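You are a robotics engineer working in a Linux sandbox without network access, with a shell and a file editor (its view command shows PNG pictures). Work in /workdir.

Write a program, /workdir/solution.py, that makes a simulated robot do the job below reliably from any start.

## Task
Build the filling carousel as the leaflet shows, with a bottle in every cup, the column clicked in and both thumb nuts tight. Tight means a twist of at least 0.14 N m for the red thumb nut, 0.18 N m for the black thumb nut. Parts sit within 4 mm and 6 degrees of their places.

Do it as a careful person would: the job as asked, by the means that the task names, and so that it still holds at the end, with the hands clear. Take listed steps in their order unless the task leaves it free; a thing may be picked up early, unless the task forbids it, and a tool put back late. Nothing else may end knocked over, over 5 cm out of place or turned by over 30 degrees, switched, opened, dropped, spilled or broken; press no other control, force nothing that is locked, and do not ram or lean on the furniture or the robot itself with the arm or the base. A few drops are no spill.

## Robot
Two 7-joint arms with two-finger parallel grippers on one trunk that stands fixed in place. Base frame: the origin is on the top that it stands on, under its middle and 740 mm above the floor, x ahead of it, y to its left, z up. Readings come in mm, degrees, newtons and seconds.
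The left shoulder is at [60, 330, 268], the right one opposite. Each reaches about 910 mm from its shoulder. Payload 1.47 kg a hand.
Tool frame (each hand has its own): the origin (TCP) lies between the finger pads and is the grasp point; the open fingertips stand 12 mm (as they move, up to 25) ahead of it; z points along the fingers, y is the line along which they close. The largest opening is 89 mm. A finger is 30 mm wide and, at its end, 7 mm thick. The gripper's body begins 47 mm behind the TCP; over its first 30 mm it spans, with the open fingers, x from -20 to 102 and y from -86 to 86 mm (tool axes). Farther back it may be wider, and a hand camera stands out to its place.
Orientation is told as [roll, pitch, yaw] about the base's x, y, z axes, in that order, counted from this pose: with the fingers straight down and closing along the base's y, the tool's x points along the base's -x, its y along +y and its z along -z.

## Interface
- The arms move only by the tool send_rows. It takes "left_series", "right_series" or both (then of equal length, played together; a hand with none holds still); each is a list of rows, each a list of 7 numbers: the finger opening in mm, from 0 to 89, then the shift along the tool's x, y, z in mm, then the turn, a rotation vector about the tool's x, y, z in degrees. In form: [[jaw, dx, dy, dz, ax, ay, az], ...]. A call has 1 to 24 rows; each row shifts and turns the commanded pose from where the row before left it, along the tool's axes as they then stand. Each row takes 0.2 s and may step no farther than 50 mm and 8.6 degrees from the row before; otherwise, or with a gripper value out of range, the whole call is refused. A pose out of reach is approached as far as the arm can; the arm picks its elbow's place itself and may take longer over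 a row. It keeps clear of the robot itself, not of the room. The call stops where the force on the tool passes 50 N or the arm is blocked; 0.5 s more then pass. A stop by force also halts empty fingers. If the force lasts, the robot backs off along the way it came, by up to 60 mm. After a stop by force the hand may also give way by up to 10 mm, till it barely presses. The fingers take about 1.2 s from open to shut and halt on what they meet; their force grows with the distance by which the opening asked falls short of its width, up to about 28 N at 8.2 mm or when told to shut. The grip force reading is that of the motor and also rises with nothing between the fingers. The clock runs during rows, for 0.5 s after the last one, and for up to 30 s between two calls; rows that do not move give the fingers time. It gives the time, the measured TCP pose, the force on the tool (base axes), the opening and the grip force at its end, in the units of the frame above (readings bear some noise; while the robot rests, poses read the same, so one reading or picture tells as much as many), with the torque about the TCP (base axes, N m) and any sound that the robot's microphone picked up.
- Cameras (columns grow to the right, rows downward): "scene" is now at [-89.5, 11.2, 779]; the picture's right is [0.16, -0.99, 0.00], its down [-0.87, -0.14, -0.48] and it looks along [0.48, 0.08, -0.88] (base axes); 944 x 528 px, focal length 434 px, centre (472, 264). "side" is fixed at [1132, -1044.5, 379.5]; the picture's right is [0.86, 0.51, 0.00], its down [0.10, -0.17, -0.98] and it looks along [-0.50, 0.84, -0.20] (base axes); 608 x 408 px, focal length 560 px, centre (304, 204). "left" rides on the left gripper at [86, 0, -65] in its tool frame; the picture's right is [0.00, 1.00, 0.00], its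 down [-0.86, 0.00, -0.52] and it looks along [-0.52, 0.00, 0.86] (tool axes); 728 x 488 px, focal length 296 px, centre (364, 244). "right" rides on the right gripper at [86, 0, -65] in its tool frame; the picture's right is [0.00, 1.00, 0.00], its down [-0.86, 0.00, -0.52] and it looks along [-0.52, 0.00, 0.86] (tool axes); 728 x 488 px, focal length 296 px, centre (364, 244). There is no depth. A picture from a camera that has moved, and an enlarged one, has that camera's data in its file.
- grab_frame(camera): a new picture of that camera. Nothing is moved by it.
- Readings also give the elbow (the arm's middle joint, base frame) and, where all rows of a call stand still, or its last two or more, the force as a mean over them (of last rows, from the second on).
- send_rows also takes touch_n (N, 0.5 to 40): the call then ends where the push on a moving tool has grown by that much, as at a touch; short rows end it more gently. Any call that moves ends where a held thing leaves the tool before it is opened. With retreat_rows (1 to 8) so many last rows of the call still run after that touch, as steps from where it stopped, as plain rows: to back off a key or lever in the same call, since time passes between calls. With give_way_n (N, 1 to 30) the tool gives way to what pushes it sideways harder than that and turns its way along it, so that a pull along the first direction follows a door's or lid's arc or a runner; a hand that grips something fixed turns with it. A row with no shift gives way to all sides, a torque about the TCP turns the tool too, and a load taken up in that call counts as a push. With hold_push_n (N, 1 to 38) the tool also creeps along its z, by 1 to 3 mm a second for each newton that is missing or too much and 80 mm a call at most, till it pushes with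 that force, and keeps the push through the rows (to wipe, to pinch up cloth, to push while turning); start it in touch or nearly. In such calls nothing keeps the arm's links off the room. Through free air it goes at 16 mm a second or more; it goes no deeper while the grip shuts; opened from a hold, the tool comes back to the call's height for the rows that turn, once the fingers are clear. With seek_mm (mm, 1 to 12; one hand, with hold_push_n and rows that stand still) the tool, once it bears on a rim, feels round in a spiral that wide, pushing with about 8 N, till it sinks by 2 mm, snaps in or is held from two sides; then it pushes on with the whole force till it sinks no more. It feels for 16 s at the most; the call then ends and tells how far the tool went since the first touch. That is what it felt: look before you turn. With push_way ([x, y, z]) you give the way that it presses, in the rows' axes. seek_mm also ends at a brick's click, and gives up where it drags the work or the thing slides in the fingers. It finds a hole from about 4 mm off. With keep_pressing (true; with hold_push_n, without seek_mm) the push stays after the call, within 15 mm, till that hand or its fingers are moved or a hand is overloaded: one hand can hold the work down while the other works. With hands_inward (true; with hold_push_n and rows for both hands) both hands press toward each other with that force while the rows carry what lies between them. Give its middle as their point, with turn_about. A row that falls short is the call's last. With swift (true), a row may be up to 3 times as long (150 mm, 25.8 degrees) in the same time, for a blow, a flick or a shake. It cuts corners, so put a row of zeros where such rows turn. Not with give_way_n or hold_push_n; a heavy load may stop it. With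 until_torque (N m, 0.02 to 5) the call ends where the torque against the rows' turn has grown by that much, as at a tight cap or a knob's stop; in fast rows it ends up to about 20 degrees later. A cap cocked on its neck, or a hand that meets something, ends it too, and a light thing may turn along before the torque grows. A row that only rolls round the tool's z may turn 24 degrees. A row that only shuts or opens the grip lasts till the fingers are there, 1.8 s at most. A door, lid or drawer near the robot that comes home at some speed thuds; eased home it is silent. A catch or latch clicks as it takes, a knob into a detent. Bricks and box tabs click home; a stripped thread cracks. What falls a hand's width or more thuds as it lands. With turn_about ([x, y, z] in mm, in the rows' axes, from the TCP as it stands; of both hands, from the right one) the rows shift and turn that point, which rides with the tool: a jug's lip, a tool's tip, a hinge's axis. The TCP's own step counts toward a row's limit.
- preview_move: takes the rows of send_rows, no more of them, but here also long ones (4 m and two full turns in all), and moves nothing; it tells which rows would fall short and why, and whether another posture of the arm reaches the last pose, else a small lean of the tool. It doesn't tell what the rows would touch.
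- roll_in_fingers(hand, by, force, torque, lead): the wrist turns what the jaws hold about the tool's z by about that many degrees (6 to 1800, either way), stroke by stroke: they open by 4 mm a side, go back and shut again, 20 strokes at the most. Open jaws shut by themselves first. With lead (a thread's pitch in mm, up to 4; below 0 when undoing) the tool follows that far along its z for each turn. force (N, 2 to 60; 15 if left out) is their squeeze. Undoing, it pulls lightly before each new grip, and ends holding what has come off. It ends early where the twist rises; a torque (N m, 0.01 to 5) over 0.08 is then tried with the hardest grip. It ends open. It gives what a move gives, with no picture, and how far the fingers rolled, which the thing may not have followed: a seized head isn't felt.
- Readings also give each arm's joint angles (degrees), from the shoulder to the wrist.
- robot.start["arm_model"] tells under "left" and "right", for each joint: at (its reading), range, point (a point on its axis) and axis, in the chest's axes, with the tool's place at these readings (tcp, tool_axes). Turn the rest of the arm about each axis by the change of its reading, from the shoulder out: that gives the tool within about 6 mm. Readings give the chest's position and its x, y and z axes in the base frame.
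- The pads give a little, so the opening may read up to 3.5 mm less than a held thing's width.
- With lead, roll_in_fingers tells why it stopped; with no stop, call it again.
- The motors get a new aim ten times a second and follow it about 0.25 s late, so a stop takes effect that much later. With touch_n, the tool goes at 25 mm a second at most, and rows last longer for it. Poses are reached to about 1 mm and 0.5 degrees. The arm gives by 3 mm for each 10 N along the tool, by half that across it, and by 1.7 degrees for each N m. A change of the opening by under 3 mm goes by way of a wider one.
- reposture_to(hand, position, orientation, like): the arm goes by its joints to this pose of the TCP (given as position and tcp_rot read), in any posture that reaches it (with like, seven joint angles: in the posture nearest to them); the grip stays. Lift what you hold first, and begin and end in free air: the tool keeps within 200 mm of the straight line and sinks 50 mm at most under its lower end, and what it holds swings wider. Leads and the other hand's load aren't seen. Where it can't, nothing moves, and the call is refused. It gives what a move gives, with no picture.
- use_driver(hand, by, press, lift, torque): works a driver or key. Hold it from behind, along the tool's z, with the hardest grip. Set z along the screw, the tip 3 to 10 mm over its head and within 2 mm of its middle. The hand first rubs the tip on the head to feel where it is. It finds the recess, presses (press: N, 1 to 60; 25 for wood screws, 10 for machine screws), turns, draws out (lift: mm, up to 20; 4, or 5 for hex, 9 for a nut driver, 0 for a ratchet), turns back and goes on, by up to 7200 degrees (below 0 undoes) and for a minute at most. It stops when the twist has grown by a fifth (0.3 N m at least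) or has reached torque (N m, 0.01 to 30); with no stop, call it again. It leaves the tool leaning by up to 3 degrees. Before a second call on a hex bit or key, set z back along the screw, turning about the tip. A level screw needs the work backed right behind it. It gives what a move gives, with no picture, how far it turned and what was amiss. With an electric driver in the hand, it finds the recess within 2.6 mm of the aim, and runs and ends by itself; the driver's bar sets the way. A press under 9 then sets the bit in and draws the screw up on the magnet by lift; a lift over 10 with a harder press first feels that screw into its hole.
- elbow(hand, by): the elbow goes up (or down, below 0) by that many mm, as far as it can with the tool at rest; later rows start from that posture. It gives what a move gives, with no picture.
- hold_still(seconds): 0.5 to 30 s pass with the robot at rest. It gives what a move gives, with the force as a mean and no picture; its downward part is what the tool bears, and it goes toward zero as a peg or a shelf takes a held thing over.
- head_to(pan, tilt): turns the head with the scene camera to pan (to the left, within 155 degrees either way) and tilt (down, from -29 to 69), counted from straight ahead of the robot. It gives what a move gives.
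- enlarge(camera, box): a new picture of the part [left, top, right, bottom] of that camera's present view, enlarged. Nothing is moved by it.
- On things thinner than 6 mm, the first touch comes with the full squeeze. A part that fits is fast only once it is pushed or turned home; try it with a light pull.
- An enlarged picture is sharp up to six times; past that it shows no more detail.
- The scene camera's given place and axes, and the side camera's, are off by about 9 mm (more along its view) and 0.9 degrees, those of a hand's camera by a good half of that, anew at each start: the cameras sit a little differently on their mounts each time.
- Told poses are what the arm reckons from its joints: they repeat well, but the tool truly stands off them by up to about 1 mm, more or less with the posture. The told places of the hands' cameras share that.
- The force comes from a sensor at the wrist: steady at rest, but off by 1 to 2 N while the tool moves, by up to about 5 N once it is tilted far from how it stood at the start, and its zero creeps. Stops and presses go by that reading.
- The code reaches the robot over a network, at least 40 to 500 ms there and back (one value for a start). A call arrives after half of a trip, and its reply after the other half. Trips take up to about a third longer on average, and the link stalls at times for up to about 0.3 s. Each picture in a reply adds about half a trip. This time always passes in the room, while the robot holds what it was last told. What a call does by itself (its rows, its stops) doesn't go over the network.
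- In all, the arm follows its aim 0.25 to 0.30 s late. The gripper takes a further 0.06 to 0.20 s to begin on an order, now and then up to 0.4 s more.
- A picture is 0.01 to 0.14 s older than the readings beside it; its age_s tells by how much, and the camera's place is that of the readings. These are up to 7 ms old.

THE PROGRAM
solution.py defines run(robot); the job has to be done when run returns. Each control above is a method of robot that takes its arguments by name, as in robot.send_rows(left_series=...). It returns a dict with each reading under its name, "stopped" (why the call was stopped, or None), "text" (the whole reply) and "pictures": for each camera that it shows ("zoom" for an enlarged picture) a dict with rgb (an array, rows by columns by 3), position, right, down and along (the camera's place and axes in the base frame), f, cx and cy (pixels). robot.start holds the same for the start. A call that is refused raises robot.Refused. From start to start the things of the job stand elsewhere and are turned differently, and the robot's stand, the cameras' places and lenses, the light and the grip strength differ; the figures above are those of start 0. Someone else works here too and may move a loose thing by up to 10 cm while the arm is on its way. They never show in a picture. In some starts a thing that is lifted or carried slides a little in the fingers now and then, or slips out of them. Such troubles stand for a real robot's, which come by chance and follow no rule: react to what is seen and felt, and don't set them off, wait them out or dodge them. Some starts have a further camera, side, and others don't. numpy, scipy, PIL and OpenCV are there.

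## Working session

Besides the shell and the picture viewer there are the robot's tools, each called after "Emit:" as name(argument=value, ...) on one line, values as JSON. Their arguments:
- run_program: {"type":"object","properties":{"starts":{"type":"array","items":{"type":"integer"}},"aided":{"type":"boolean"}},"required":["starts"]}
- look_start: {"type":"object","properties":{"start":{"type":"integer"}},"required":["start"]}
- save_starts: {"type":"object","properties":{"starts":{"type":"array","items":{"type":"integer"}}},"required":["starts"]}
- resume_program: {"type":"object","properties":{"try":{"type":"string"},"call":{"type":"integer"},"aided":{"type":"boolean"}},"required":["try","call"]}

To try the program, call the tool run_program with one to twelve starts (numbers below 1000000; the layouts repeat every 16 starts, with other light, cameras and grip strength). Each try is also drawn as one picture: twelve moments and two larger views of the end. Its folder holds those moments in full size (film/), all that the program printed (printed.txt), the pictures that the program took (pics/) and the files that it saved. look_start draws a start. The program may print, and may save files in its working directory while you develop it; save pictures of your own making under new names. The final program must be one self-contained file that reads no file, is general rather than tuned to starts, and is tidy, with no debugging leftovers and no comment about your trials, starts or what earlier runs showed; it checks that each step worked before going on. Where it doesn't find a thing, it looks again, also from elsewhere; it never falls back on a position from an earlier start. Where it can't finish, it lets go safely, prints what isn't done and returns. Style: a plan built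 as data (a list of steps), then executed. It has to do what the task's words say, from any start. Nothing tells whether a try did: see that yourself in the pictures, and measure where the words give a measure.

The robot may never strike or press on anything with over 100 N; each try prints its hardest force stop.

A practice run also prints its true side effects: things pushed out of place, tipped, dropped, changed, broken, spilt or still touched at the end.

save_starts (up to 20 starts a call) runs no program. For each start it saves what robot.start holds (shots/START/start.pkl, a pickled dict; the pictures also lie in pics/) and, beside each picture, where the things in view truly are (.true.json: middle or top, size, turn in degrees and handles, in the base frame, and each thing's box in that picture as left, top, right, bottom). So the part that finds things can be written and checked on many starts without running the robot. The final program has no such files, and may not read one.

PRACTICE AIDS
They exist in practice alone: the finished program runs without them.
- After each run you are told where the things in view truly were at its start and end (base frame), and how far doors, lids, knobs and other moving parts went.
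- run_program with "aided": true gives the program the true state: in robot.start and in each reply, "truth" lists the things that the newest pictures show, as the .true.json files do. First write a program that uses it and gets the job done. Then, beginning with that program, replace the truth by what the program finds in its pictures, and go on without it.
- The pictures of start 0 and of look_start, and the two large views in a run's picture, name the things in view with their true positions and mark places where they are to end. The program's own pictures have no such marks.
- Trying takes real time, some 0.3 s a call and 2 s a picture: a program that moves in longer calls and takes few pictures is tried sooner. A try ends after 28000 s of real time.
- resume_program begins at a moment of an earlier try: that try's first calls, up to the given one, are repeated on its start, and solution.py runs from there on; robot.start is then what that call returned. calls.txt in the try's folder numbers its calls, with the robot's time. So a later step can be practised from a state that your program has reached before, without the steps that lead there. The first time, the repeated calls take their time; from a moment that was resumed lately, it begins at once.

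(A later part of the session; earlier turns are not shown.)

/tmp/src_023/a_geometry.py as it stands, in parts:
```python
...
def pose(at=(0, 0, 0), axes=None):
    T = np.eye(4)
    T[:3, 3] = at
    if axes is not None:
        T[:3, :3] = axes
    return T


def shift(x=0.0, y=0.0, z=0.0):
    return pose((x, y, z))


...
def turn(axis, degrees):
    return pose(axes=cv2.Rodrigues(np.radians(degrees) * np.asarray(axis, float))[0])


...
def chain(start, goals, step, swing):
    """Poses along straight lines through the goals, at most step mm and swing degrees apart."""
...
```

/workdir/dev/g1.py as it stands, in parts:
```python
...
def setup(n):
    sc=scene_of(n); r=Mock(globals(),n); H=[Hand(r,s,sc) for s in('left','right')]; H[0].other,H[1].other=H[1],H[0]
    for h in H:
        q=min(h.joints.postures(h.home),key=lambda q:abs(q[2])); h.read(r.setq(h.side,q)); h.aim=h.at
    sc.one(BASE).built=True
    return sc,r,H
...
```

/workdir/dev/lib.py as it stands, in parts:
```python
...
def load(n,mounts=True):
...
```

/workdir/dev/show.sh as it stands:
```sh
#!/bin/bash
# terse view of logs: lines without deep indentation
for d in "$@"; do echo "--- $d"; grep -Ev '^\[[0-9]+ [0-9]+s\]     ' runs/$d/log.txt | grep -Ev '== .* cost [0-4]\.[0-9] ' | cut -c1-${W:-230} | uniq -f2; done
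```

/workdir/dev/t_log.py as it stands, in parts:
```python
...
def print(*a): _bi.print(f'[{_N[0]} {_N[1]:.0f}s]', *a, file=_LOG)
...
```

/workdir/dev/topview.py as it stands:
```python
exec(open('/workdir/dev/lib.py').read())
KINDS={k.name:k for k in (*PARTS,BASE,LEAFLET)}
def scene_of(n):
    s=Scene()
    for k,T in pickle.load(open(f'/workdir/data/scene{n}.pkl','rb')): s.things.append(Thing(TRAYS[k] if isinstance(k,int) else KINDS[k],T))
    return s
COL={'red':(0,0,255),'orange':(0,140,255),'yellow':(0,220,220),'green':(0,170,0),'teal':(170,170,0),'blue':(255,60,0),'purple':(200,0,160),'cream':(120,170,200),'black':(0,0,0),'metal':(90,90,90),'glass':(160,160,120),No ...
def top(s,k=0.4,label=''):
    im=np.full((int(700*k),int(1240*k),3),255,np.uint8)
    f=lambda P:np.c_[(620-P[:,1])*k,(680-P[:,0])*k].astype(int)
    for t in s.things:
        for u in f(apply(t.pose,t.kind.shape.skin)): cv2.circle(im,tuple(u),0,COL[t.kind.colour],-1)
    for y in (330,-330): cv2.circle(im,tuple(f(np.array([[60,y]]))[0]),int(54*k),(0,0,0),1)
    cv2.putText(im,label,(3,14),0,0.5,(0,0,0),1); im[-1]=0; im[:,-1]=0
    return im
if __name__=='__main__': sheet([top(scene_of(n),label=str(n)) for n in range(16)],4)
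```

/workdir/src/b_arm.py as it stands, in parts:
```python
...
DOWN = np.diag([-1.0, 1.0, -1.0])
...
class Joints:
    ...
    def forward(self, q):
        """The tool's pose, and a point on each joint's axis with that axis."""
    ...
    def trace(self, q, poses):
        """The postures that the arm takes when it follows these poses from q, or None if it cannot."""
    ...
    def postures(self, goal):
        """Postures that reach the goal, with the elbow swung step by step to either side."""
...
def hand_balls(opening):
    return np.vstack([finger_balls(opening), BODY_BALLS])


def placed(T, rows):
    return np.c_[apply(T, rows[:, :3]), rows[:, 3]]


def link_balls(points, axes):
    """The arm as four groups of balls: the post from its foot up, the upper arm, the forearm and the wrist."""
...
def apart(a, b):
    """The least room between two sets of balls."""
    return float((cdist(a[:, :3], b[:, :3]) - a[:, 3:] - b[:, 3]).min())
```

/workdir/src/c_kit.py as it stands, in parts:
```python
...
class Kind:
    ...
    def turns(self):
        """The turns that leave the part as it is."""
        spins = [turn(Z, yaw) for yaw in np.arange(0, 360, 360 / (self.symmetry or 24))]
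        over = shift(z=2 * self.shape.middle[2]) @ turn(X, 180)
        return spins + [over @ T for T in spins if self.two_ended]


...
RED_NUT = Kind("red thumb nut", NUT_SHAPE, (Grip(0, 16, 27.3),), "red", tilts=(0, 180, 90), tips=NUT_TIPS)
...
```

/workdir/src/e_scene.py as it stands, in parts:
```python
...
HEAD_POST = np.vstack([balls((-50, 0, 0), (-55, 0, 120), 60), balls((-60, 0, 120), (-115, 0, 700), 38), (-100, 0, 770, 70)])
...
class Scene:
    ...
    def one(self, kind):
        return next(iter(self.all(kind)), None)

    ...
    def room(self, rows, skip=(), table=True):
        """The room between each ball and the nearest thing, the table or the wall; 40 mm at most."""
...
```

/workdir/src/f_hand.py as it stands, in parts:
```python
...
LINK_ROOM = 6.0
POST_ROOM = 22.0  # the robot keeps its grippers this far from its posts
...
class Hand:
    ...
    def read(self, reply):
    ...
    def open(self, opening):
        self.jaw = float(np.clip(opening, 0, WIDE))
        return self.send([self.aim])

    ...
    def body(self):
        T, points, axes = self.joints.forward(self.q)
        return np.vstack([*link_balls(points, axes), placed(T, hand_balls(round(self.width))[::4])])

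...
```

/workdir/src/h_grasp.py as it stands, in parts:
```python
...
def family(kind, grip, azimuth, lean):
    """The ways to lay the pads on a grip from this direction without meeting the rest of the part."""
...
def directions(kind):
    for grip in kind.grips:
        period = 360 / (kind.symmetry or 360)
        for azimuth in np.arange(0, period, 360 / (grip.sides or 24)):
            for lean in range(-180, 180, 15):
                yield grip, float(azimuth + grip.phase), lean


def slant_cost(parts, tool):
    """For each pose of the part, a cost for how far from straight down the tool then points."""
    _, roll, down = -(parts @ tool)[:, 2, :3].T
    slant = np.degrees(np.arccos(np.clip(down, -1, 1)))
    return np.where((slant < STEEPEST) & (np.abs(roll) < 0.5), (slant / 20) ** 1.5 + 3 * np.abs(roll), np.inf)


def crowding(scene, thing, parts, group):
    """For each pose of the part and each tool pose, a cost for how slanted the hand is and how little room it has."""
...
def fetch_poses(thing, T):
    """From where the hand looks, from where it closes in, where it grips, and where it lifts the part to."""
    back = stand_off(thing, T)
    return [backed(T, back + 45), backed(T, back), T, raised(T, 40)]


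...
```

```bash
cd /workdir; cat > /tmp/t2.py <<'EOF'
import sys; sys.argv=['x']; __name__='x'
exec(open('/workdir/dev/g1.py').read())
sc,r,H=setup(0); t=sc.one(RED_NUT); t.pose=shift(68,-243,0)
def terms(h,q,tool):
    gripper = tool[(tool[:, 3] > 0) & (tool[:, 0] < 30)]
    T, points, axes = h.joints.forward(q); post, upper, fore, wrist = link_balls(points, axes); hand=placed(T,tool)
    return np.array([apart(np.vstack([upper, fore, wrist, hand]), h.other.body()) - 15,apart(np.vstack([upper, fore, wrist, hand]), HEAD_POST) - 15,apart(np.vstack([fore, wrist, hand]), post), apart(np.vstack([wrist, hand]), upper),apart(hand, fore), apart(placed(T, gripper), post[2:]) - POST_ROOM + LINK_ROOM,float(sc.room(np.vstack([upper,fore,wrist])).min()) - 6]).round()
starts=np.array([t.pose@T for T in t.kind.turns()])
for d in directions(t.kind):
    tool = turn(Z, d[1]) @ turn(Y, d[2]) @ pose(axes=DOWN)
    if np.isfinite(slant_cost(starts,tool).min()):
        g=family(t.kind,*d); a=crowding(sc,t,starts,g)+g.costs
        for i in np.flatnonzero(np.isfinite(a.min(1))):
            T=starts[i]@g.tools[a[i].argmin()]; tl=hand_balls(34); P=fetch_poses(t,T)
            for h in H:
                res=[]
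                for q in h.joints.postures(P[0]):
                    qs=h.joints.trace(q,chain(P[0],P[1:],40,8))
                    if qs: res.append(np.min([terms(h,v,tl) for v in [q,*qs]],0))
                if res:
                    b=max(res,key=lambda x:x.min())
                    if b.min()>-14: print(d[2],i*15,h.side,'cost',round(a[i].min(),1),'back',-T[:3,2].round(2),b)
EOF
OMP_NUM_THREADS=1 python3 /tmp/t2.py; grep -rn "fall short" runs/*/log.txt | cut -c1-330 | head -12
```

```text
(no output)
```

```bash
cd /workdir; sed -i 's/if b.min()>-14/if b.min()>-32/' /tmp/t2.py; OMP_NUM_THREADS=1 python3 /tmp/t2.py; grep -rn "SHORT" runs/*/log.txt | cut -c1-330 | head -12; python3 - <<'EOF'
import pickle,numpy as np
s=pickle.load(open('/workdir/shots/0/start.pkl','rb'))
print(s['arm_model']['right']['range'])
import json,glob
for n in range(16):
    th={}
    for f in glob.glob(f'/workdir/shots/{n}/pics/*.true.json'):
        d=json.load(open(f)); d=d['things'] if isinstance(d,dict) else d
        for t in d: th[t['name']]=t.get('centre') or t.get('middle')
    print(n,[(k,[round(x) for x in v[:2]]) for k,v in th.items() if v and v[0]<260 and 'leaflet' not in k])
EOF
```

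```text
-30 195 left cost 6.8 back [0.48 0.13 0.87] [-26. 144. 267. 245.  80. 429. -25.]
-30 270 left cost 6.0 back [0.   0.5  0.87] [ -6. -12. 206. 228.  65. 337. -16.]
-30 285 left cost 5.9 back [-0.13  0.48  0.87] [-11. -19. 204. 235.  66. 342. -10.]
-30 300 left cost 5.9 back [-0.25  0.43  0.87] [-15. -10. 223. 242.  71. 356. -15.]
-30 315 left cost 5.9 back [-0.35  0.35  0.87] [-16. -10. 243. 241.  77. 379.  -0.]
-30 330 left cost 5.9 back [-0.43  0.25  0.87] [-17. -15. 258. 241.  79. 404.  24.]
-30 345 left cost 5.9 back [-0.48  0.13  0.87] [-29. -21. 268. 242.  79. 427.  30.]
30 15 left cost 6.8 back [0.48 0.13 0.87] [-24. 144. 267. 244.  80. 429. -19.]
30 135 left cost 5.8 back [-0.35  0.35  0.87] [-26.  -9. 243. 241.  77. 379.  -1.]
30 150 left cost 5.8 back [-0.43  0.25  0.87] [-18. -15. 258. 241.  80. 404.  24.]
30 165 left cost 5.8 back [-0.48  0.13  0.87] [-29. -21. 268. 242.  79. 427.  30.]
45 0 left cost 7.4 back [ 0.71 -0.    0.71] [-24. 107. 278. 242.  73. 447.  18.]
45 0 right cost 7.4 back [ 0.71 -0.    0.71] [404. 162.  -9.  43.  65. -25.  18.]
45 90 left cost 7.6 back [0.   0.71 0.71] [ -6. -21. 160. 186.  45. 283. -19.]
45 90 right cost 7.6 back [0.   0.71 0.71] [158.   6.   9.  19.  71.  -0. -19.]
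45 105 left cost 7.3 back [-0.18  0.68  0.71] [ -7. -21. 227. 241.  73. 290. -22.]
45 105 right cost 7.3 back [-0.18  0.68  0.71] [176. -22.   8.  27.  71.  -5.  19.]
45 135 right cost 7.3 back [-0.5   0.5   0.71] [267. -21.   3.  34.  73. -12.  17.]
45 150 left cost 7.3 back [-0.61  0.35  0.71] [-14. -29. 258. 240.  72. 388. -16.]
45 150 right cost 7.3 back [-0.61  0.35  0.71] [256.  -7.   1.  43.  60. -15. -17.]
60 0 left cost 9.9 back [ 0.87 -0.    0.5 ] [-18. 127. 281. 242.  66. 448.  12.]
60 0 right cost 9.9 back [ 0.87 -0.    0.5 ] [234.  41.  -3.  52.  61. -17.  19.]
[[-175.0, 175.0], [-116.0, 118.0], [-175.0, 175.0], [-3.0, 181.0], [-175.0, 175.0], [-95.0, 178.0], [-175.0, 175.0]]
0 [('ruled bottle', [199, 501])]
1 [('ruled bottle', [135, 228])]
2 [('ruled bottle', [218, 304])]
3 []
4 []
5 []
6 [('ruled bottle', [197, 345])]
7 [('strainer', [235, 314])]
8 [('funnel arm', [216, 344])]
9 []
10 []
11 []
12 [('ruled bottle', [215, 203])]
13 [('index pin', [228, -259]), ('strainer', [170, 425])]
14 [('ruled bottle', [229, 267])]
15 [('spacer tube', [111, -217])]
```

Emit:
run_program(starts=[16,31])

```text
start 16: the program ran to its end; ended at 291 s after 172 calls; force stops 0; side effects: none; picture: runs/023_start16/film.png
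truly, at the start (base frame, mm): carousel base middle [433.0, 65.0, 30.0], turned 91.0 degrees; thrust ring middle [370.0, -327.0, 16.0], turned 90.0 degrees; turntable middle [500.0, -277.0, 27.0], turned 90.0 degrees; index pin middle [600.0, -5.0, 22.0], turned -101.0 degrees; ruled bottle middle [217.0, 322.0, 40.0], turned 30.0 degrees; ruled bottle middle [566.0, 155.0, 40.0], turned -87.0 degrees; ruled bottle middle [391.0, 226.0, 44.0], turned -135.0 degrees; ruled bottle middle [448.0, 476.0, 40.0], turned 46.0 degrees; ruled bottle middle [547.0, 498.0, 40.0], turned 58.0 degrees; ruled bottle middle [199.0, 501.0, 40.0], turned 78.0 degrees; spacer tube middle [478.0, -157.0, 39.0], turned 4.0 degrees; funnel arm middle [552.0, 359.0, 27.0], turned -4.0 degrees; collar funnel middle [567.0, 273.0, 33.0], turned -107.0 degrees; strainer middle [450.0, 359.0, 13.0], turned -109.0 degrees; dust lid middle [352.0, 488.0, 13.0], turned 67.0 degrees; square column middle [300.0, -247.0, 22.0], turned -70.0 degrees
truly, at the end (base frame, mm): carousel base middle [433.0, 65.0, 30.0], turned 91.0 degrees; thrust ring middle [433.0, 34.0, 17.0], turned 85.0 degrees; turntable middle [433.0, 33.0, 34.0], turned 91.0 degrees; index pin middle [600.0, -5.0, 22.0], turned -101.0 degrees; ruled bottle middle [217.0, 322.0, 40.0], turned 30.0 degrees; ruled bottle middle [566.0, 155.0, 40.0], turned -87.0 degrees; ruled bottle middle [391.0, 226.0, 44.0], turned -135.0 degrees; ruled bottle middle [448.0, 476.0, 40.0], turned 46.0 degrees; ruled bottle middle [547.0, 498.0, 40.0], turned 58.0 degrees; ruled bottle middle [199.0, 501.0, 40.0], turned 78.0 degrees; spacer tube middle [478.0, -157.0, 39.0], turned 4.0 degrees; funnel arm middle [552.0, 359.0, 27.0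], turned -4.0 degrees; collar funnel middle [567.0, 273.0, 33.0], turned -107.0 degrees; strainer middle [450.0, 359.0, 13.0], turned -109.0 degrees; dust lid middle [352.0, 488.0, 13.0], turned 67.0 degrees; square column middle [300.0, -247.0, 22.0], turned -80.0 degrees
calls 172 sim 291 cpu 103 real 265 MB 693

start 31: the program ran to its end; ended at 662 s after 345 calls; force stops 0; side effects: none; picture: runs/023_start31/film.png
truly, at the start (base frame, mm): carousel base middle [388.0, 53.0, 30.0], turned 89.0 degrees; thrust ring middle [370.0, -327.0, 16.0], turned 90.0 degrees; turntable middle [533.0, -290.0, 27.0], turned 30.0 degrees; index pin middle [506.0, -29.0, 22.0], turned -180.0 degrees; ruled bottle middle [500.0, 226.0, 44.0], turned 11.0 degrees; ruled bottle middle [426.0, 504.0, 40.0], turned -8.0 degrees; ruled bottle middle [501.0, 339.0, 44.0], turned -22.0 degrees; ruled bottle middle [398.0, 336.0, 44.0], turned 122.0 degrees; ruled bottle middle [210.0, 510.0, 40.0], turned -54.0 degrees; ruled bottle middle [419.0, 228.0, 44.0], turned -60.0 degrees; spacer tube middle [111.0, -217.0, 35.0], turned -82.0 degrees; funnel arm middle [553.0, -12.0, 15.0], turned 82.0 degrees; collar funnel middle [536.0, 142.0, 29.0], turned 109.0 degrees; strainer middle [616.0, 260.0, 9.0], turned -178.0 degrees; dust lid middle [437.0, 405.0, 17.0], turned 90.0 degrees; square column middle [300.0, -247.0, 22.0], turned -73.0 degrees
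truly, at the end (base frame, mm): carousel base middle [388.0, 54.0, 30.0], turned 89.0 degrees; thrust ring middle [387.0, 22.0, 17.0], turned 98.0 degrees; turntable middle [388.0, 22.0, 34.0], turned 29.0 degrees; index pin middle [461.0, 20.0, 26.0], turned -142.0 degrees; ruled bottle middle [344.0, 48.0, 63.0], turned -5.0 degrees; ruled bottle middle [342.0, -4.0, 63.0], turned 7.0 degrees; ruled bottle middle [389.0, 73.0, 63.0], turned -18.0 degrees; ruled bottle middle [433.0, -6.0, 63.0], turned 129.0 degrees; ruled bottle middle [434.0, 46.0, 63.0], turned -7.0 degrees; ruled bottle middle [387.0, -31.0, 63.0], turned -34.0 degrees; spacer tube middle [111.0, -217.0, 35.0], turned -82.0 degrees; funnel arm middle [553.0, -12.0, 15.0], turned 82.0 degrees; collar funnel middle [536.0, 142.0, 29.0], turned 109.0 degrees; strainer middle [616.0, 260.0, 9.0], turned -178.0 degrees; dust lid middle [437.0, 405.0, 17.0], turned 91.0 degrees; square column middle [390.0, 136.0, 87.0], turned -2.0 degrees
calls 345 sim 662 cpu 739 real 1203 MB 686
```

```bash
cd /workdir; W=200 dev/show.sh 023_start16 | head -30;  W=200 dev/show.sh 023_start31 | head -40
```

```text
--- 023_start16
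[55 71s] survey 40cpu [] [array([ 1.2, -2.7,  3.9, -0. ,  0.5,  0.3]), array([-0.2, -1. ,  2.9, -0. , -0.1, -0.1])]
[99 149s] == red thumb nut [ 127. -211.    8.] t0 right None 0cpu
[101 154s] == red thumb nut [ 127. -211.    8.] t0 left None 0cpu
[101 154s] == red thumb nut [ 127. -211.    8.] t0 right cost 12.2 w27.3 slant 45 tip [-7.1  3.6 13. ] 7cpu
[112 171s] red thumb nut: the fingers did not reach the red thumb nut
[127 186s] stock 1cpu gone [] new [('red thumb nut', [129.0, -210.0, 8.0], 0)] missing []
[127 186s] == red thumb nut [ 129. -210.    8.] t0 right None 0cpu
[129 193s] == red thumb nut [ 129. -210.    8.] t0 left None 0cpu
[129 193s] == red thumb nut [ 129. -210.    8.] t0 right cost 14.6 w27.3 slant 45 tip [-6.6  4.6 13. ] 8cpu
[136 210s]   SHORT preview_move right hand would fall short: row 2 (row 2: the arm would meet the robot's body; short by 31.0 mm and 0.0 degrees; another posture of the arm reaches the last pose)
[136 210s] red thumb nut: the right arm would fall short
[138 212s] == red thumb nut [ 130. -207.    8.] t0 right None 0cpu
[139 214s] == red thumb nut [ 130. -207.    8.] t0 left None 0cpu
[139 214s] == red thumb nut [ 130. -207.    8.] t0 right cost 17.1 w27.3 slant 45 tip [-6.7  4.4 13. ] 8cpu
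[143 225s]   SHORT preview_move right hand would fall short: row 2 (row 2: the arm would meet the robot's body; short by 27.0 mm and 0.0 degrees; another posture of the arm reaches the last pose)
[143 225s] red thumb nut: the right arm would fall short
[145 229s] == red thumb nut [ 130. -207.    8.] t0 right None 0cpu
[146 230s] == red thumb nut [ 130. -207.    8.] t0 left None 0cpu
[146 230s] == red thumb nut [ 130. -207.    8.] t0 right cost 19.6 w27.3 slant 45 tip [-6.7  4.4 13. ] 8cpu
[150 241s]   SHORT preview_move right hand would fall short: row 2 (row 2: the arm would meet the robot's body; short by 29.0 mm and 0.0 degrees; another posture of the arm reaches the last pose)
[150 241s] red thumb nut: the right arm would fall short
[152 244s] == red thumb nut [ 130. -207.    8.] t0 right None 0cpu
[153 245s] == red thumb nut [ 130. -207.    8.] t0 left None 0cpu
[153 245s] == red thumb nut [ 130. -207.    8.] t0 right cost 22.1 w27.3 slant 45 tip [-6.7  4.4 13. ] 7cpu
[157 257s]   SHORT preview_move right hand would fall short: row 2 (row 2: the arm would meet the robot's body; short by 27.0 mm and 0.0 degrees; another posture of the arm reaches the last pose)
[157 257s] red thumb nut: the right arm would fall short
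[159 260s] == red thumb nut [ 130. -207.    8.] t0 right None 0cpu
[160 262s] == red thumb nut [ 130. -207.    8.] t0 left None 0cpu
[160 262s] == red thumb nut [ 130. -207.    8.] t0 right cost 24.6 w27.3 slant 45 tip [-6.7  4.4 13. ] 8cpu
--- 023_start31
[56 83s] survey 39cpu [] [array([-0.5,  0. , -1. , -0.5,  0. ,  0.1]), array([-4.4,  1.1, -0.4, -0.1, -0.2, -0. ])]
[69 129s]    send r  | row 2 (right hand): the held thing left the tool | F [ 0.5  0.8 -0.2] w 0.0 at [ 368.9 -326.6   81.8]
[69 129s] thrust ring: the thrust ring slipped out of the fingers
[84 147s] stock 1cpu gone [] new [('thrust ring', [370.0, -325.0, 16.0], 0)] missing []
[148 381s]    roll r torqu=0.17 | fingers rolled: 309.0 / strokes: 4 / stopped: the twist at the wrist rose to the torque asked for | F [ 0.1 -0.1 -0.1] w 42.4 at [387.9  21.3  77.7]
[152 386s]    tighten True [0.25, 0.17]
[290 551s] == bottle [212. 512.  40.] t0 left cost 6.2 w19.2 slant 30 tip [-2.3  3.3 70. ] 88cpu
[316 615s] == column [ 300. -245.   22.] t90 right cost 9.6 w16 slant 45 tip [ 4.  -0.  62.5] 1cpu
[339 651s]    send r hold_=10 | the right: [-0.8, -0.6, -1.0] / heard: snap / row 6 (right hand): it sank and bears again, or is held from two sides | F [-1.5 -1.2 -0.3] w 15.9 at [375.  136.8  95.8]
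[343 655s] == spacer tube [  88. -216.   12.] t90 right None 2cpu
[345 662s] == spacer tube [  88. -216.   12.] t90 left None 2cpu
[345 662s] == spacer tube [  88. -216.   12.] t90 right None 6cpu
[345 662s] == spacer tube [  88. -216.   12.] t90 left None 5cpu
[345 662s] == spacer tube [  88. -216.   12.] t90 right None 51cpu
[345 662s] == spacer tube [  88. -216.   12.] t90 left None 40cpu
[345 662s] spacer tube: neither hand can take the spacer tube
[345 662s] == spacer tube [  88. -216.   12.] t90 right None 2cpu
[345 662s] == spacer tube [  88. -216.   12.] t90 left None 2cpu
[345 662s] == spacer tube [  88. -216.   12.] t90 right None 6cpu
[345 662s] == spacer tube [  88. -216.   12.] t90 left None 5cpu
[345 662s] == spacer tube [  88. -216.   12.] t90 right None 52cpu
[345 662s] == spacer tube [  88. -216.   12.] t90 left None 40cpu
[345 662s] spacer tube: neither hand can take the spacer tube
[345 662s] == spacer tube [  88. -216.   12.] t90 right None 2cpu
[345 662s] == spacer tube [  88. -216.   12.] t90 left None 2cpu
[345 662s] == spacer tube [  88. -216.   12.] t90 right None 5cpu
[345 662s] == spacer tube [  88. -216.   12.] t90 left None 4cpu
[345 662s] == spacer tube [  88. -216.   12.] t90 right None 49cpu
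[345 662s] == spacer tube [  88. -216.   12.] t90 left None 39cpu
[345 662s] spacer tube: neither hand can take the spacer tube
[345 662s] == spacer tube [  88. -216.   12.] t90 right None 1cpu
[345 662s] == spacer tube [  88. -216.   12.] t90 left None 2cpu
[345 662s] == spacer tube [  88. -216.   12.] t90 right None 5cpu
[345 662s] == spacer tube [  88. -216.   12.] t90 left None 4cpu
[345 662s] == spacer tube [  88. -216.   12.] t90 right None 47cpu
[345 662s] == spacer tube [  88. -216.   12.] t90 left None 37cpu
[345 662s] spacer tube: neither hand can take the spacer tube
[345 662s] == spacer tube [  88. -216.   12.] t90 right None 1cpu
[345 662s] == spacer tube [  88. -216.   12.] t90 left None 2cpu
```

View /workdir/runs/023_start31/film.png

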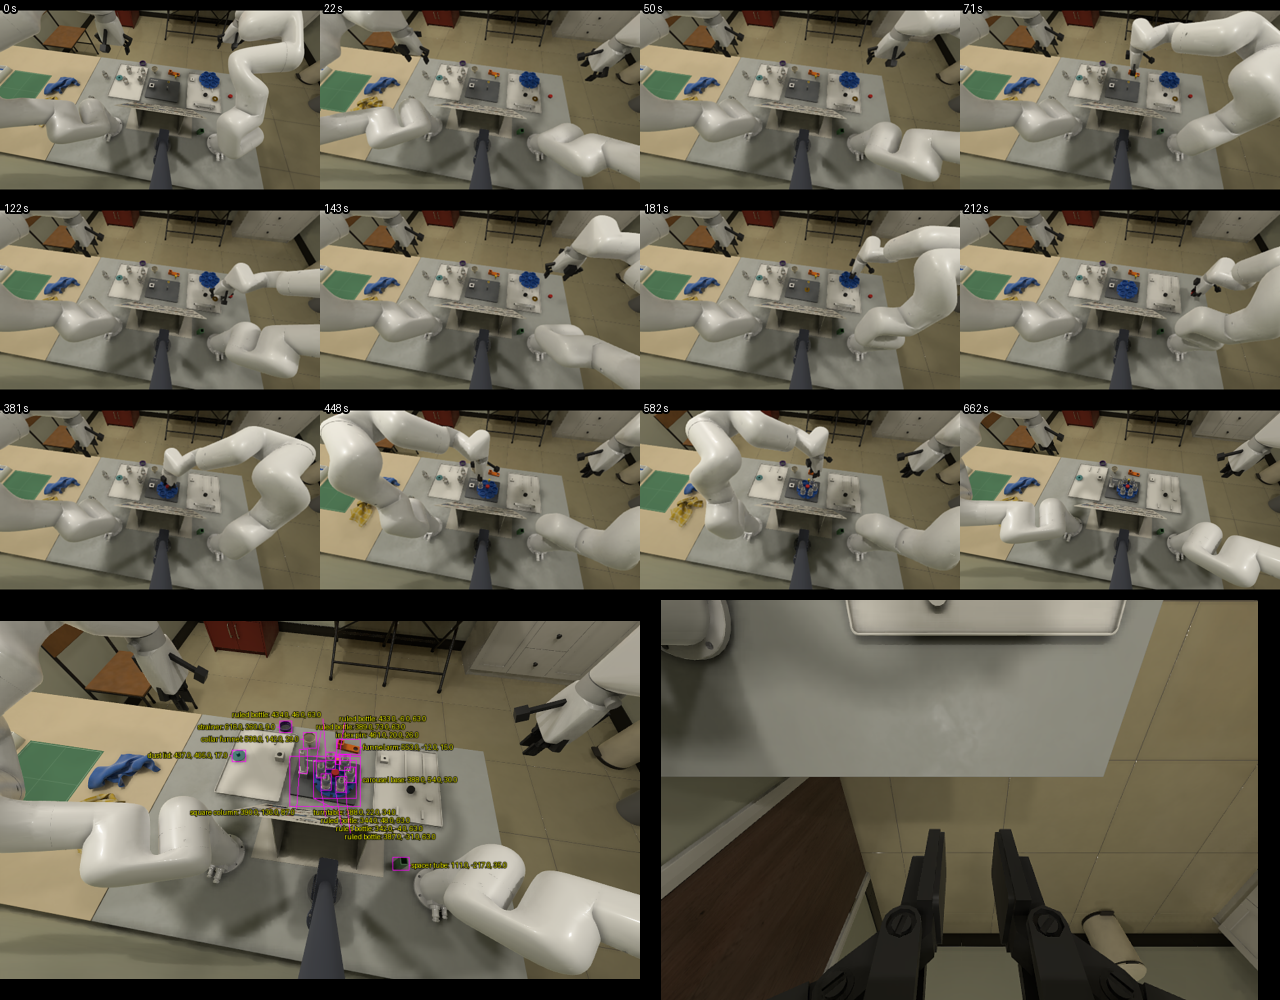

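```bash
cd /workdir; sed -n '/^\[99 /,/^\[137 /p' runs/023_start16/log.txt | cut -c1-260; sed -n '100,112p' runs/023_start16/calls.txt | cut -c1-400; cat dev/lib.py; cat dev/mock.py
```

```text
[99 149s]      sits turntable [ 0.1  0.1 -0.9 -0.   0.1  0.1] 0.85 0.89 
[99 149s] == red thumb nut [ 127. -211.    8.] t0 right None 0cpu
[101 154s] == red thumb nut [ 127. -211.    8.] t0 left None 0cpu
[101 154s] == red thumb nut [ 127. -211.    8.] t0 right cost 12.2 w27.3 slant 45 tip [-7.1  3.6 13. ] 7cpu
[105 166s]      track [ 2.8  4.  -0.1  0.  -0.  -1. ] 0.84 0.74
[108 167s]      track [-0.  -0.1 -0.   0.   0.   2.6] 0.77 1.00
[110 169s]      send r touch=7 | row 1 (right hand): TOUCH | F [0.  0.1 0.3] w 47.7 at [ 154.6 -219.    48.2]
[112 171s] red thumb nut: the fingers did not reach the red thumb nut
[127 186s] stock 1cpu gone [] new [('red thumb nut', [129.0, -210.0, 8.0], 0)] missing []
[127 186s] == red thumb nut [ 129. -210.    8.] t0 right None 0cpu
[129 193s] == red thumb nut [ 129. -210.    8.] t0 left None 0cpu
[129 193s] == red thumb nut [ 129. -210.    8.] t0 right cost 14.6 w27.3 slant 45 tip [-6.6  4.6 13. ] 8cpu
[135 210s]      track [ 1.4  3.6  0.2  0.   0.  -1. ] 0.89 1.00
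[136 210s]   SHORT preview_move right hand would fall short: row 2 (row 2: the arm would meet the robot's body; short by 31.0 mm and 0.0 degrees; another posture of the arm reaches the last pose)
[136 210s] red thumb nut: the right arm would fall short
[138 212s] == red thumb nut [ 130. -207.    8.] t0 right None 0cpu
[139 214s] == red thumb nut [ 130. -207.    8.] t0 left None 0cpu
[139 214s] == red thumb nut [ 130. -207.    8.] t0 right cost 17.1 w27.3 slant 45 tip [-6.7  4.4 13. ] 8cpu
[142 225s]      track [ 0.  0. -0.  0.  0.  0.] 0.00 0.00
[143 225s]   SHORT preview_move right hand would fall short: row 2 (row 2: the arm would meet the robot's body; short by 27.0 mm and 0.0 degrees; another posture of the arm reaches the last pose)
[143 225s] red thumb nut: the right arm would fall short
[145 229s] == red thumb nut [ 130. -207.    8.] t0 right None 0cpu
[146 230s] == red thumb nut [ 130. -207.    8.] t0 left None 0cpu
[146 230s] == red thumb nut [ 130. -207.    8.] t0 right cost 19.6 w27.3 slant 45 tip [-6.7  4.4 13. ] 8cpu
[149 241s]      track [0. 0. 0. 0. 0. 0.] 0.00 0.00
[150 241s]   SHORT preview_move right hand would fall short: row 2 (row 2: the arm would meet the robot's body; short by 29.0 mm and 0.0 degrees; another posture of the arm reaches the last pose)
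[150 241s] red thumb nut: the right arm would fall short
[152 244s] == red thumb nut [ 130. -207.    8.] t0 right None 0cpu
[153 245s] == red thumb nut [ 130. -207.    8.] t0 left None 0cpu
[153 245s] == red thumb nut [ 130. -207.    8.] t0 right cost 22.1 w27.3 slant 45 tip [-6.7  4.4 13. ] 7cpu
[156 257s]      track [0. 0. 0. 0. 0. 0.] 0.00 0.00
[157 257s]   SHORT preview_move right hand would fall short: row 2 (row 2: the arm would meet the robot's body; short by 27.0 mm and 0.0 degrees; another posture of the arm reaches the last pose)
[157 257s] red thumb nut: the right arm would fall short
[159 260s] == red thumb nut [ 130. -207.    8.] t0 right None 0cpu
[160 262s] == red thumb nut [ 130. -207.    8.] t0 left None 0cpu
[160 262s] == red thumb nut [ 130. -207.    8.] t0 right cost 24.6 w27.3 slant 45 tip [-6.7  4.4 13. ] 8cpu
[163 273s]      track [0. 0. 0. 0. 0. 0.] 0.00 0.00
[164 273s]   SHORT preview_move right hand would fall short: row 2 (row 2: the arm would meet the robot's body; short by 27.0 mm and 0.0 degrees; another posture of the arm reaches the last pose)
[164 273s] red thumb nut: the right arm would fall short
[166 276s] == red thumb nut [ 130. -207.    8.] t0 right None 0cpu
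[167 278s] == red thumb nut [ 130. -207.    8.] t0 left None 0cpu
[167 278s] == red thumb nut [ 130. -207.    8.] t0 right cost 27.1 w27.3 slant 45 tip [-6.7  4.4 13. ] 8cpu
[170 289s]      track [-0.5 -0.  -0.  -0.  -0.  -0.3] 0.89 1.00
[171 289s]   SHORT preview_move right hand would fall short: row 2 (row 2: the arm would meet the robot's body; short by 30.0 mm and 0.0 degrees; another posture of the arm reaches the last pose)
[171 289s] red thumb nut: the right arm would fall short
[171 289s] Giving up: the red thumb nut could not be built in
[172 291s] Not done: red thumb nut, index pin, bottle, bottle, bottle, bottle, bottle, bottle, column, spacer tube, funnel arm, black thumb nut, funnel, strainer, lid
[172 291s] END [172, 290.6]
100 151.7 s reposture_to
101 153.8 s reposture_to
102 163.2 s send_rows
103 164.7 s reposture_to
104 166.2 s reposture_to
105 166.2 s enlarge
106 166.4 s preview_move
107 167.2 s send_rows
108 167.3 s enlarge
109 168.2 s send_rows
110 169.4 s send_rows
111 170.2 s send_rows
112 171.0 s send_rows
import glob,pickle,sys,time,json,os
for f in sorted(glob.glob('/workdir/src/*.py')): exec(compile(open(f).read(),f,'exec'))
np.set_printoptions(precision=2,suppress=True,linewidth=170)
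def overlay(v,items,k=1.0,crop=None,flip=None,r=0.7):
    """items: (shape,T[,label]); crop: (centre3d,half mm)"""
    im=v.rgb[...,::-1].copy()
    if crop is not None:
        m=v.project(np.array(crop[0],float)); h=crop[1]*v.scale(np.array(crop[0],float)); size=(crop[2],)*2; k=crop[2]/2/h; A=np.array([[k,0,crop[2]/2-k*m[0]],[0,k,crop[2]/2-k*m[1]]])
    else: A=np.array([[k,0,(k-1)/2],[0,k,(k-1)/2]]); size=tuple((v.size*k).astype(int))
    flip=v.camera.name!='scene' if flip is None else flip
    if flip: A=-A; A[:,2]+=np.array(size)-1
    im=cv2.warpAffine(im,A,size,flags=cv2.INTER_CUBIC)
    for it in items:
        _,u,_,_=seen_edges(v,it[0],it[1]); u=u@A[:,:2].T+A[:,2]
        for q in u: cv2.circle(im,tuple(np.round(q*16).astype(int)),int(16*r),(0,0,255),-1,cv2.LINE_AA,4)
        if len(it)>2 and len(u): cv2.putText(im,it[2],(int(u[:,0].min()),int(u[:,1].min())-2),0,0.4,(0,255,255),1)
    return im
def sheet(ims,cols,out='/workdir/v/a.png'):
    h=max(i.shape[0] for i in ims); w=max(i.shape[1] for i in ims)
    ims=[np.pad(i,((0,h-i.shape[0]),(0,w-i.shape[1]),(0,0))) for i in ims]
    while len(ims)%cols: ims.append(ims[0]*0)
    cv2.imwrite(out,np.vstack([np.hstack(ims[i:i+cols]) for i in range(0,len(ims),cols)]))
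def truth(n):
    T=[]
    for f in sorted(glob.glob(f'/workdir/shots/{n%16}/pics/*.true.json')):
        for t in json.load(open(f))['things']:
            if not any(t['name']==s['name'] and t['centre']==s['centre'] for s in T): T.append(t)
    return T
def load(n,mounts=True):
    d=pickle.load(open(f'/workdir/data/s{n}.pkl','rb')); cams={k:Camera(k) for k in('left','right','scene')}
    if mounts:
        m=pickle.load(open('/workdir/data/mounts.pkl','rb'))[n]
        for k in('left','right'): cams[k].mount=m[k][0]
        d['base']=m['right'][1]
    vs=[]
    for side,tag,p,b in d.pop('pics'):
        v=View(p,cams[side],b); v.tag=tag; v.side=side; vs.append(v)
    spots = grid((280, -250), (620, 250), 5)
    for k in('left','right'): cams[k].white=np.median(np.vstack([lookup(v.smooth, v.project(spots[v.shows(spots)])) for v in vs if v.side==k and v.tag=='base']),axis=0)
    return vs,d
def rect(v,z,c,half,k=6,T=np.eye(4),grid=10):
    xs=np.arange(-half[0]*k,half[0]*k)/k+c[0]; ys=-np.arange(-half[1]*k,half[1]*k)/k+c[1]
    G=np.stack([*np.meshgrid(xs,ys),np.full((len(ys),len(xs)),z)],-1)
    im=cv2.remap(v.rgb[...,::-1].copy(),v.project(apply(T,G)).astype(np.float32),None,cv2.INTER_CUBIC)
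    if grid:
      for g in range(int(np.ceil(xs[0]/grid))*grid,int(xs[-1])+1,grid):
        x=int(round((g-xs[0])*k)); im[::6,x:x+1]=(0,0,255); cv2.putText(im,str(g),(x+1,10),0,0.35,(0,255,255),1)
      for g in range(int(np.ceil(ys[-1]/grid))*grid,int(ys[0])+1,grid):
        y=int(round((ys[0]-g)*k)); im[y:y+1,::6]=(0,0,255); cv2.putText(im,str(g),(0,y-1),0,0.35,(0,255,255),1)
    return im
def pfit(views,make,par,T,free,dof=(1,1,0,0,0,1),ranges=(3,1.5,0.8,0.6)):
    from scipy.spatial import cKDTree
    par=dict(par); dof=np.flatnonzero(dof)
    for rng in ranges:
      for it in range(2):
        S=make(par); Sd={n:make({**par,n:par[n]+0.3}) for n in free}; rows=[];res=[];ws=[]
        for v in views:
            eye=apply(inverse(T),v.eye); P,u,n,_=seen_edges(v,S,T)
            if len(P)<8: continue
            px=float(v.scale(apply(T,S.middle))); off,cl=v.edges_across(u,n,max(1.5,rng*px)); sc=cl*np.exp(-(off/max(1.5,rng*px))**2); k=sc.argmax(1); i=np.arange(len(k)); off=off[i,k]; ok=cl[i,k]>0.3; J=[]
            Pa,Ta=S.edges(eye); Tn=Ta[cKDTree(Pa).query(P)[1]]
            for d in dof: J.append(((v.project(apply(nudge(T,np.eye(6)[d]*0.01),P))-u)*n).sum(1)/0.01)
            for nm in free:
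                P2,T2=Sd[nm].edges(eye); _,i=cKDTree(np.c_[P2,T2*3]).query(np.c_[P,Tn*3]); d=P2[i]-P; d-=T2[i]*(d*T2[i]).sum(1)[:,None]
                d[np.linalg.norm(d,axis=1)>0.55]=0
                J.append(((v.project(apply(T,P+d))-u)*n).sum(1)/0.3)
            rows.append(np.array(J).T[ok]/px); res.append(off[ok]/px)
        J=np.vstack(rows); r=np.concatenate(res); x=np.zeros(J.shape[1])
        for k in range(6):
            w=1/(1+((r-J@x)/(rng*0.35))**2)**2; x=np.linalg.solve(J.T@(J*w[:,None])+0.05*np.eye(len(x)),J.T@(w*r))
        st=np.zeros(6); st[dof]=x[:len(dof)]; T=nudge(T,st)
        for i,nm in enumerate(free): par[nm]+=x[len(dof)+i]
    print({k:round(float(par[k]),1) for k in free},'T',np.round(T[:3,3],1),round(heading(T),2),'med',round(float(np.median(abs(r))),2))
    return par,T
KINDS={k.name:k for k in (*PARTS,BASE,LEAFLET,UNSEEN)}
def view(run,n):
    """logged view n of a run -> view, scene, record"""
    d=pickle.load(open(f'/workdir/runs/{run}/views/{n}.pkl','rb')); cam=Camera(d['side']); cam.mount=d['mount']; cam.white=d['white']; A=d['told']
    v=View(dict(rgb=cv2.imread(f'/workdir/runs/{run}/views/{n}.png')[...,::-1].copy(),f=d['f'],cx=d['centre'][0]+.5,cy=d['centre'][1]+.5,right=A[:3,0],down=A[:3,1],along=A[:3,2],position=A[:3,3]),cam,d['blockers'])
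    sc=Scene(); sc.things=[Thing(TRAYS[k] if isinstance(k,int) else KINDS[k],T,b) for k,T,b in d['things']]
    return v,sc,d
def hands_at(start,sc,d):
    sys.path.insert(0,'/workdir/dev'); from mock import Mock
    r=Mock(globals(),start%16); H=[Hand(r,s,sc) for s in('left','right')]; H[0].other,H[1].other=H[1],H[0]
    for h in H:
        q=d['q'] if h.side==d['side'] else min(h.joints.postures(h.home),key=lambda q:abs(q[2]))
        r.d[h.side+'_width']=d['width']; h.read(r.setq(h.side,q)); h.aim=h.at; h.jaw=h.width
    return H
# kinematic stand-in for the robot, for dry runs of the motion code
import pickle,numpy as np
class Mock:
    class Refused(Exception): pass
    def __init__(s,G,n):
        s.G=G; s.start=pickle.load(open(f'/workdir/shots/{n}/start.pkl','rb')); s.d=dict(s.start); s.K={h:G['Joints'](s.start,h) for h in('left','right')}; s.calls=0; s.log=[]
    def setq(s,h,q):
        T=s.K[h].forward(q)[0]; s.d[h+'_joint angles']=list(q); s.d[h+'_position']=list(T[:3,3]); s.d[h+'_tcp_rot']=list(s.G['tool_rot'](T)); s.calls+=1; return dict(s.d)
    def send_rows(s,left_series=None,right_series=None,**k):
        h='left' if left_series else 'right'; q=np.array(s.d[h+'_joint angles']); T=s.K[h].forward(q)[0]
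        for r in left_series or right_series:
            assert np.linalg.norm(r[1:4])<=50 and (np.linalg.norm(r[4:])<=8.6),r
            T=s.G['nudge'](T,np.array(r[1:])); q=s.K[h].solve(T,q); s.d[h+'_width']=r[0]
        s.log.append(('rows',h,len(left_series or right_series),np.round(q).tolist())); return s.setq(h,q)
    def reposture_to(s,hand,position,orientation,like):
        s.log.append(('rep',hand,np.round(position).tolist(),np.round(like).tolist())); return s.setq(hand,s.K[hand].solve(s.G['tool_pose'](position,orientation),like))
    def preview_move(s,**k): return dict(text='')
    def grab_frame(s,camera): return dict(s.d)
    def enlarge(s,camera,box): return dict(s.d,pictures=dict(zoom=s.d["pictures"][camera]))
    def head_to(s,**k): return dict(s.d)
```

```bash
cd /workdir; tail -45 runs/018_start0/solution.py | cut -c1-260; head -c 600 runs/018_start0/res.json; echo; cat runs/018_start0/printed.txt | head -30 | cut -c1-250; ls dev
```

```text
# ---------------------------------------------------------------- the plan

def make_plan():
    return [
        Step(insert, RING, BASE, STUD @ shift(z=PLATE_TOP), rise=43, drop=2),
        Step(insert, TURNTABLE, BASE, STUD @ shift(z=19), rise=41),
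        Step(screw, RED_NUT, BASE, STUD @ shift(z=50), rise=9, twist=0.14),
        Step(lock, PIN, BASE, PIN_HOLE @ shift(z=3.5), rise=22),
        *[Step(insert, BOTTLE, TURNTABLE, cup, rise=19) for cup in CUPS],
        Step(click, COLUMN, BASE, SOCKET @ shift(z=15), rise=30),
        Step(insert, TUBE, COLUMN, shift(z=34.3), rise=112),
        Step(insert, ARM, COLUMN, shift(z=104.4), rise=42),
        Step(screw, BLACK_NUT, COLUMN, shift(z=134.5), rise=9, twist=0.18),
        Step(insert, FUNNEL, ARM, ARM_HOLE @ shift(z=-15.3), rise=28),
        Step(insert, STRAINER, FUNNEL, shift(z=52), rise=7),
        Step(insert, LID, STRAINER, shift(z=12), rise=7),
    ]


def run(robot):
    scene = Scene()
    left, right = hands = Hand(robot, "left", scene), Hand(robot, "right", scene)
    left.other, right.other = right, left
    plan = make_plan()
    survey(scene, hands)
    for step in plan:
        if not carry_out(scene, hands, step):
            break
    for hand in hands:
        hand.park()
    print("not done:", [step.kind.name for step in plan if not step.part])

POSES=[[[0.20534, -0.94466, 0.25583, 168.59805], [-0.59131, -0.32804, -0.73671, -315.45463], [0.77986, 0.0, -0.62595, 59.88477], [0.0, 0.0, 0.0, 1.0]], [[-0.30714, -0.90097, -0.30646, 157.91243], [-0.63778, 0.43388, -0.63638, -375.59616], [0.70633, 0.0, -0.707
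def run(robot):
    import json
    scene = Scene()
    left, right = hands = Hand(robot, "left", scene), Hand(robot, "right", scene)
    left.other, right.other = right, left
    h = right
    h.go(raised(h.at, 100))
    h.travel(upright(350, -330, 200, 0)); h.open(36)
    res=[]
    for T in POSES:
        res.append(robot.preview_move(right_series=[[36.0, *map(float, difference(h.at, np.array(T)))]])['text'])
    json.dump(res,open('res.json','w'))
["right hand would fall short: row 1 (row 1: the arm would meet the robot's body; short by 31.0 mm and 16.0 degrees; no clear posture reaches the last pose from here)", "right hand would fall short: row 1 (row 1: the arm would meet the robot's body; short by 24.0 mm and 7.0 degrees; no clear posture reaches the last pose from here)", "right hand would fall short: row 1 (row 1: joint 2, 7 at its end (1 is at the shoulder); short by 175.0 mm and 70.0 degrees; another posture of the arm reaches the last pose)", "right hand would fall short: row 1 (row 1: the arm would meet the robot's body; short
ba.py
build.sh
dbg1.py
dry.py
e1.py
e2.py
ed.py
g1.py
g2.py
g3.py
g4.py
k1.py
k2.py
lib.py
m1.py
m2.py
m3.py
m4.py
m5.py
meas.py
mini.py
mock.py
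mont.py
show.sh
stub.py
t_drop.py
t_fine.py
t_log.py
t_null.py
t_prev.py
t_show.py
t_survey.py
t_x.py
topview.py
v1.py
v10.py
v11.py
v12.py
v2.py
v3.py
v4.py
v5.py
v6.py
v7.py
v8.py
v9.py
```

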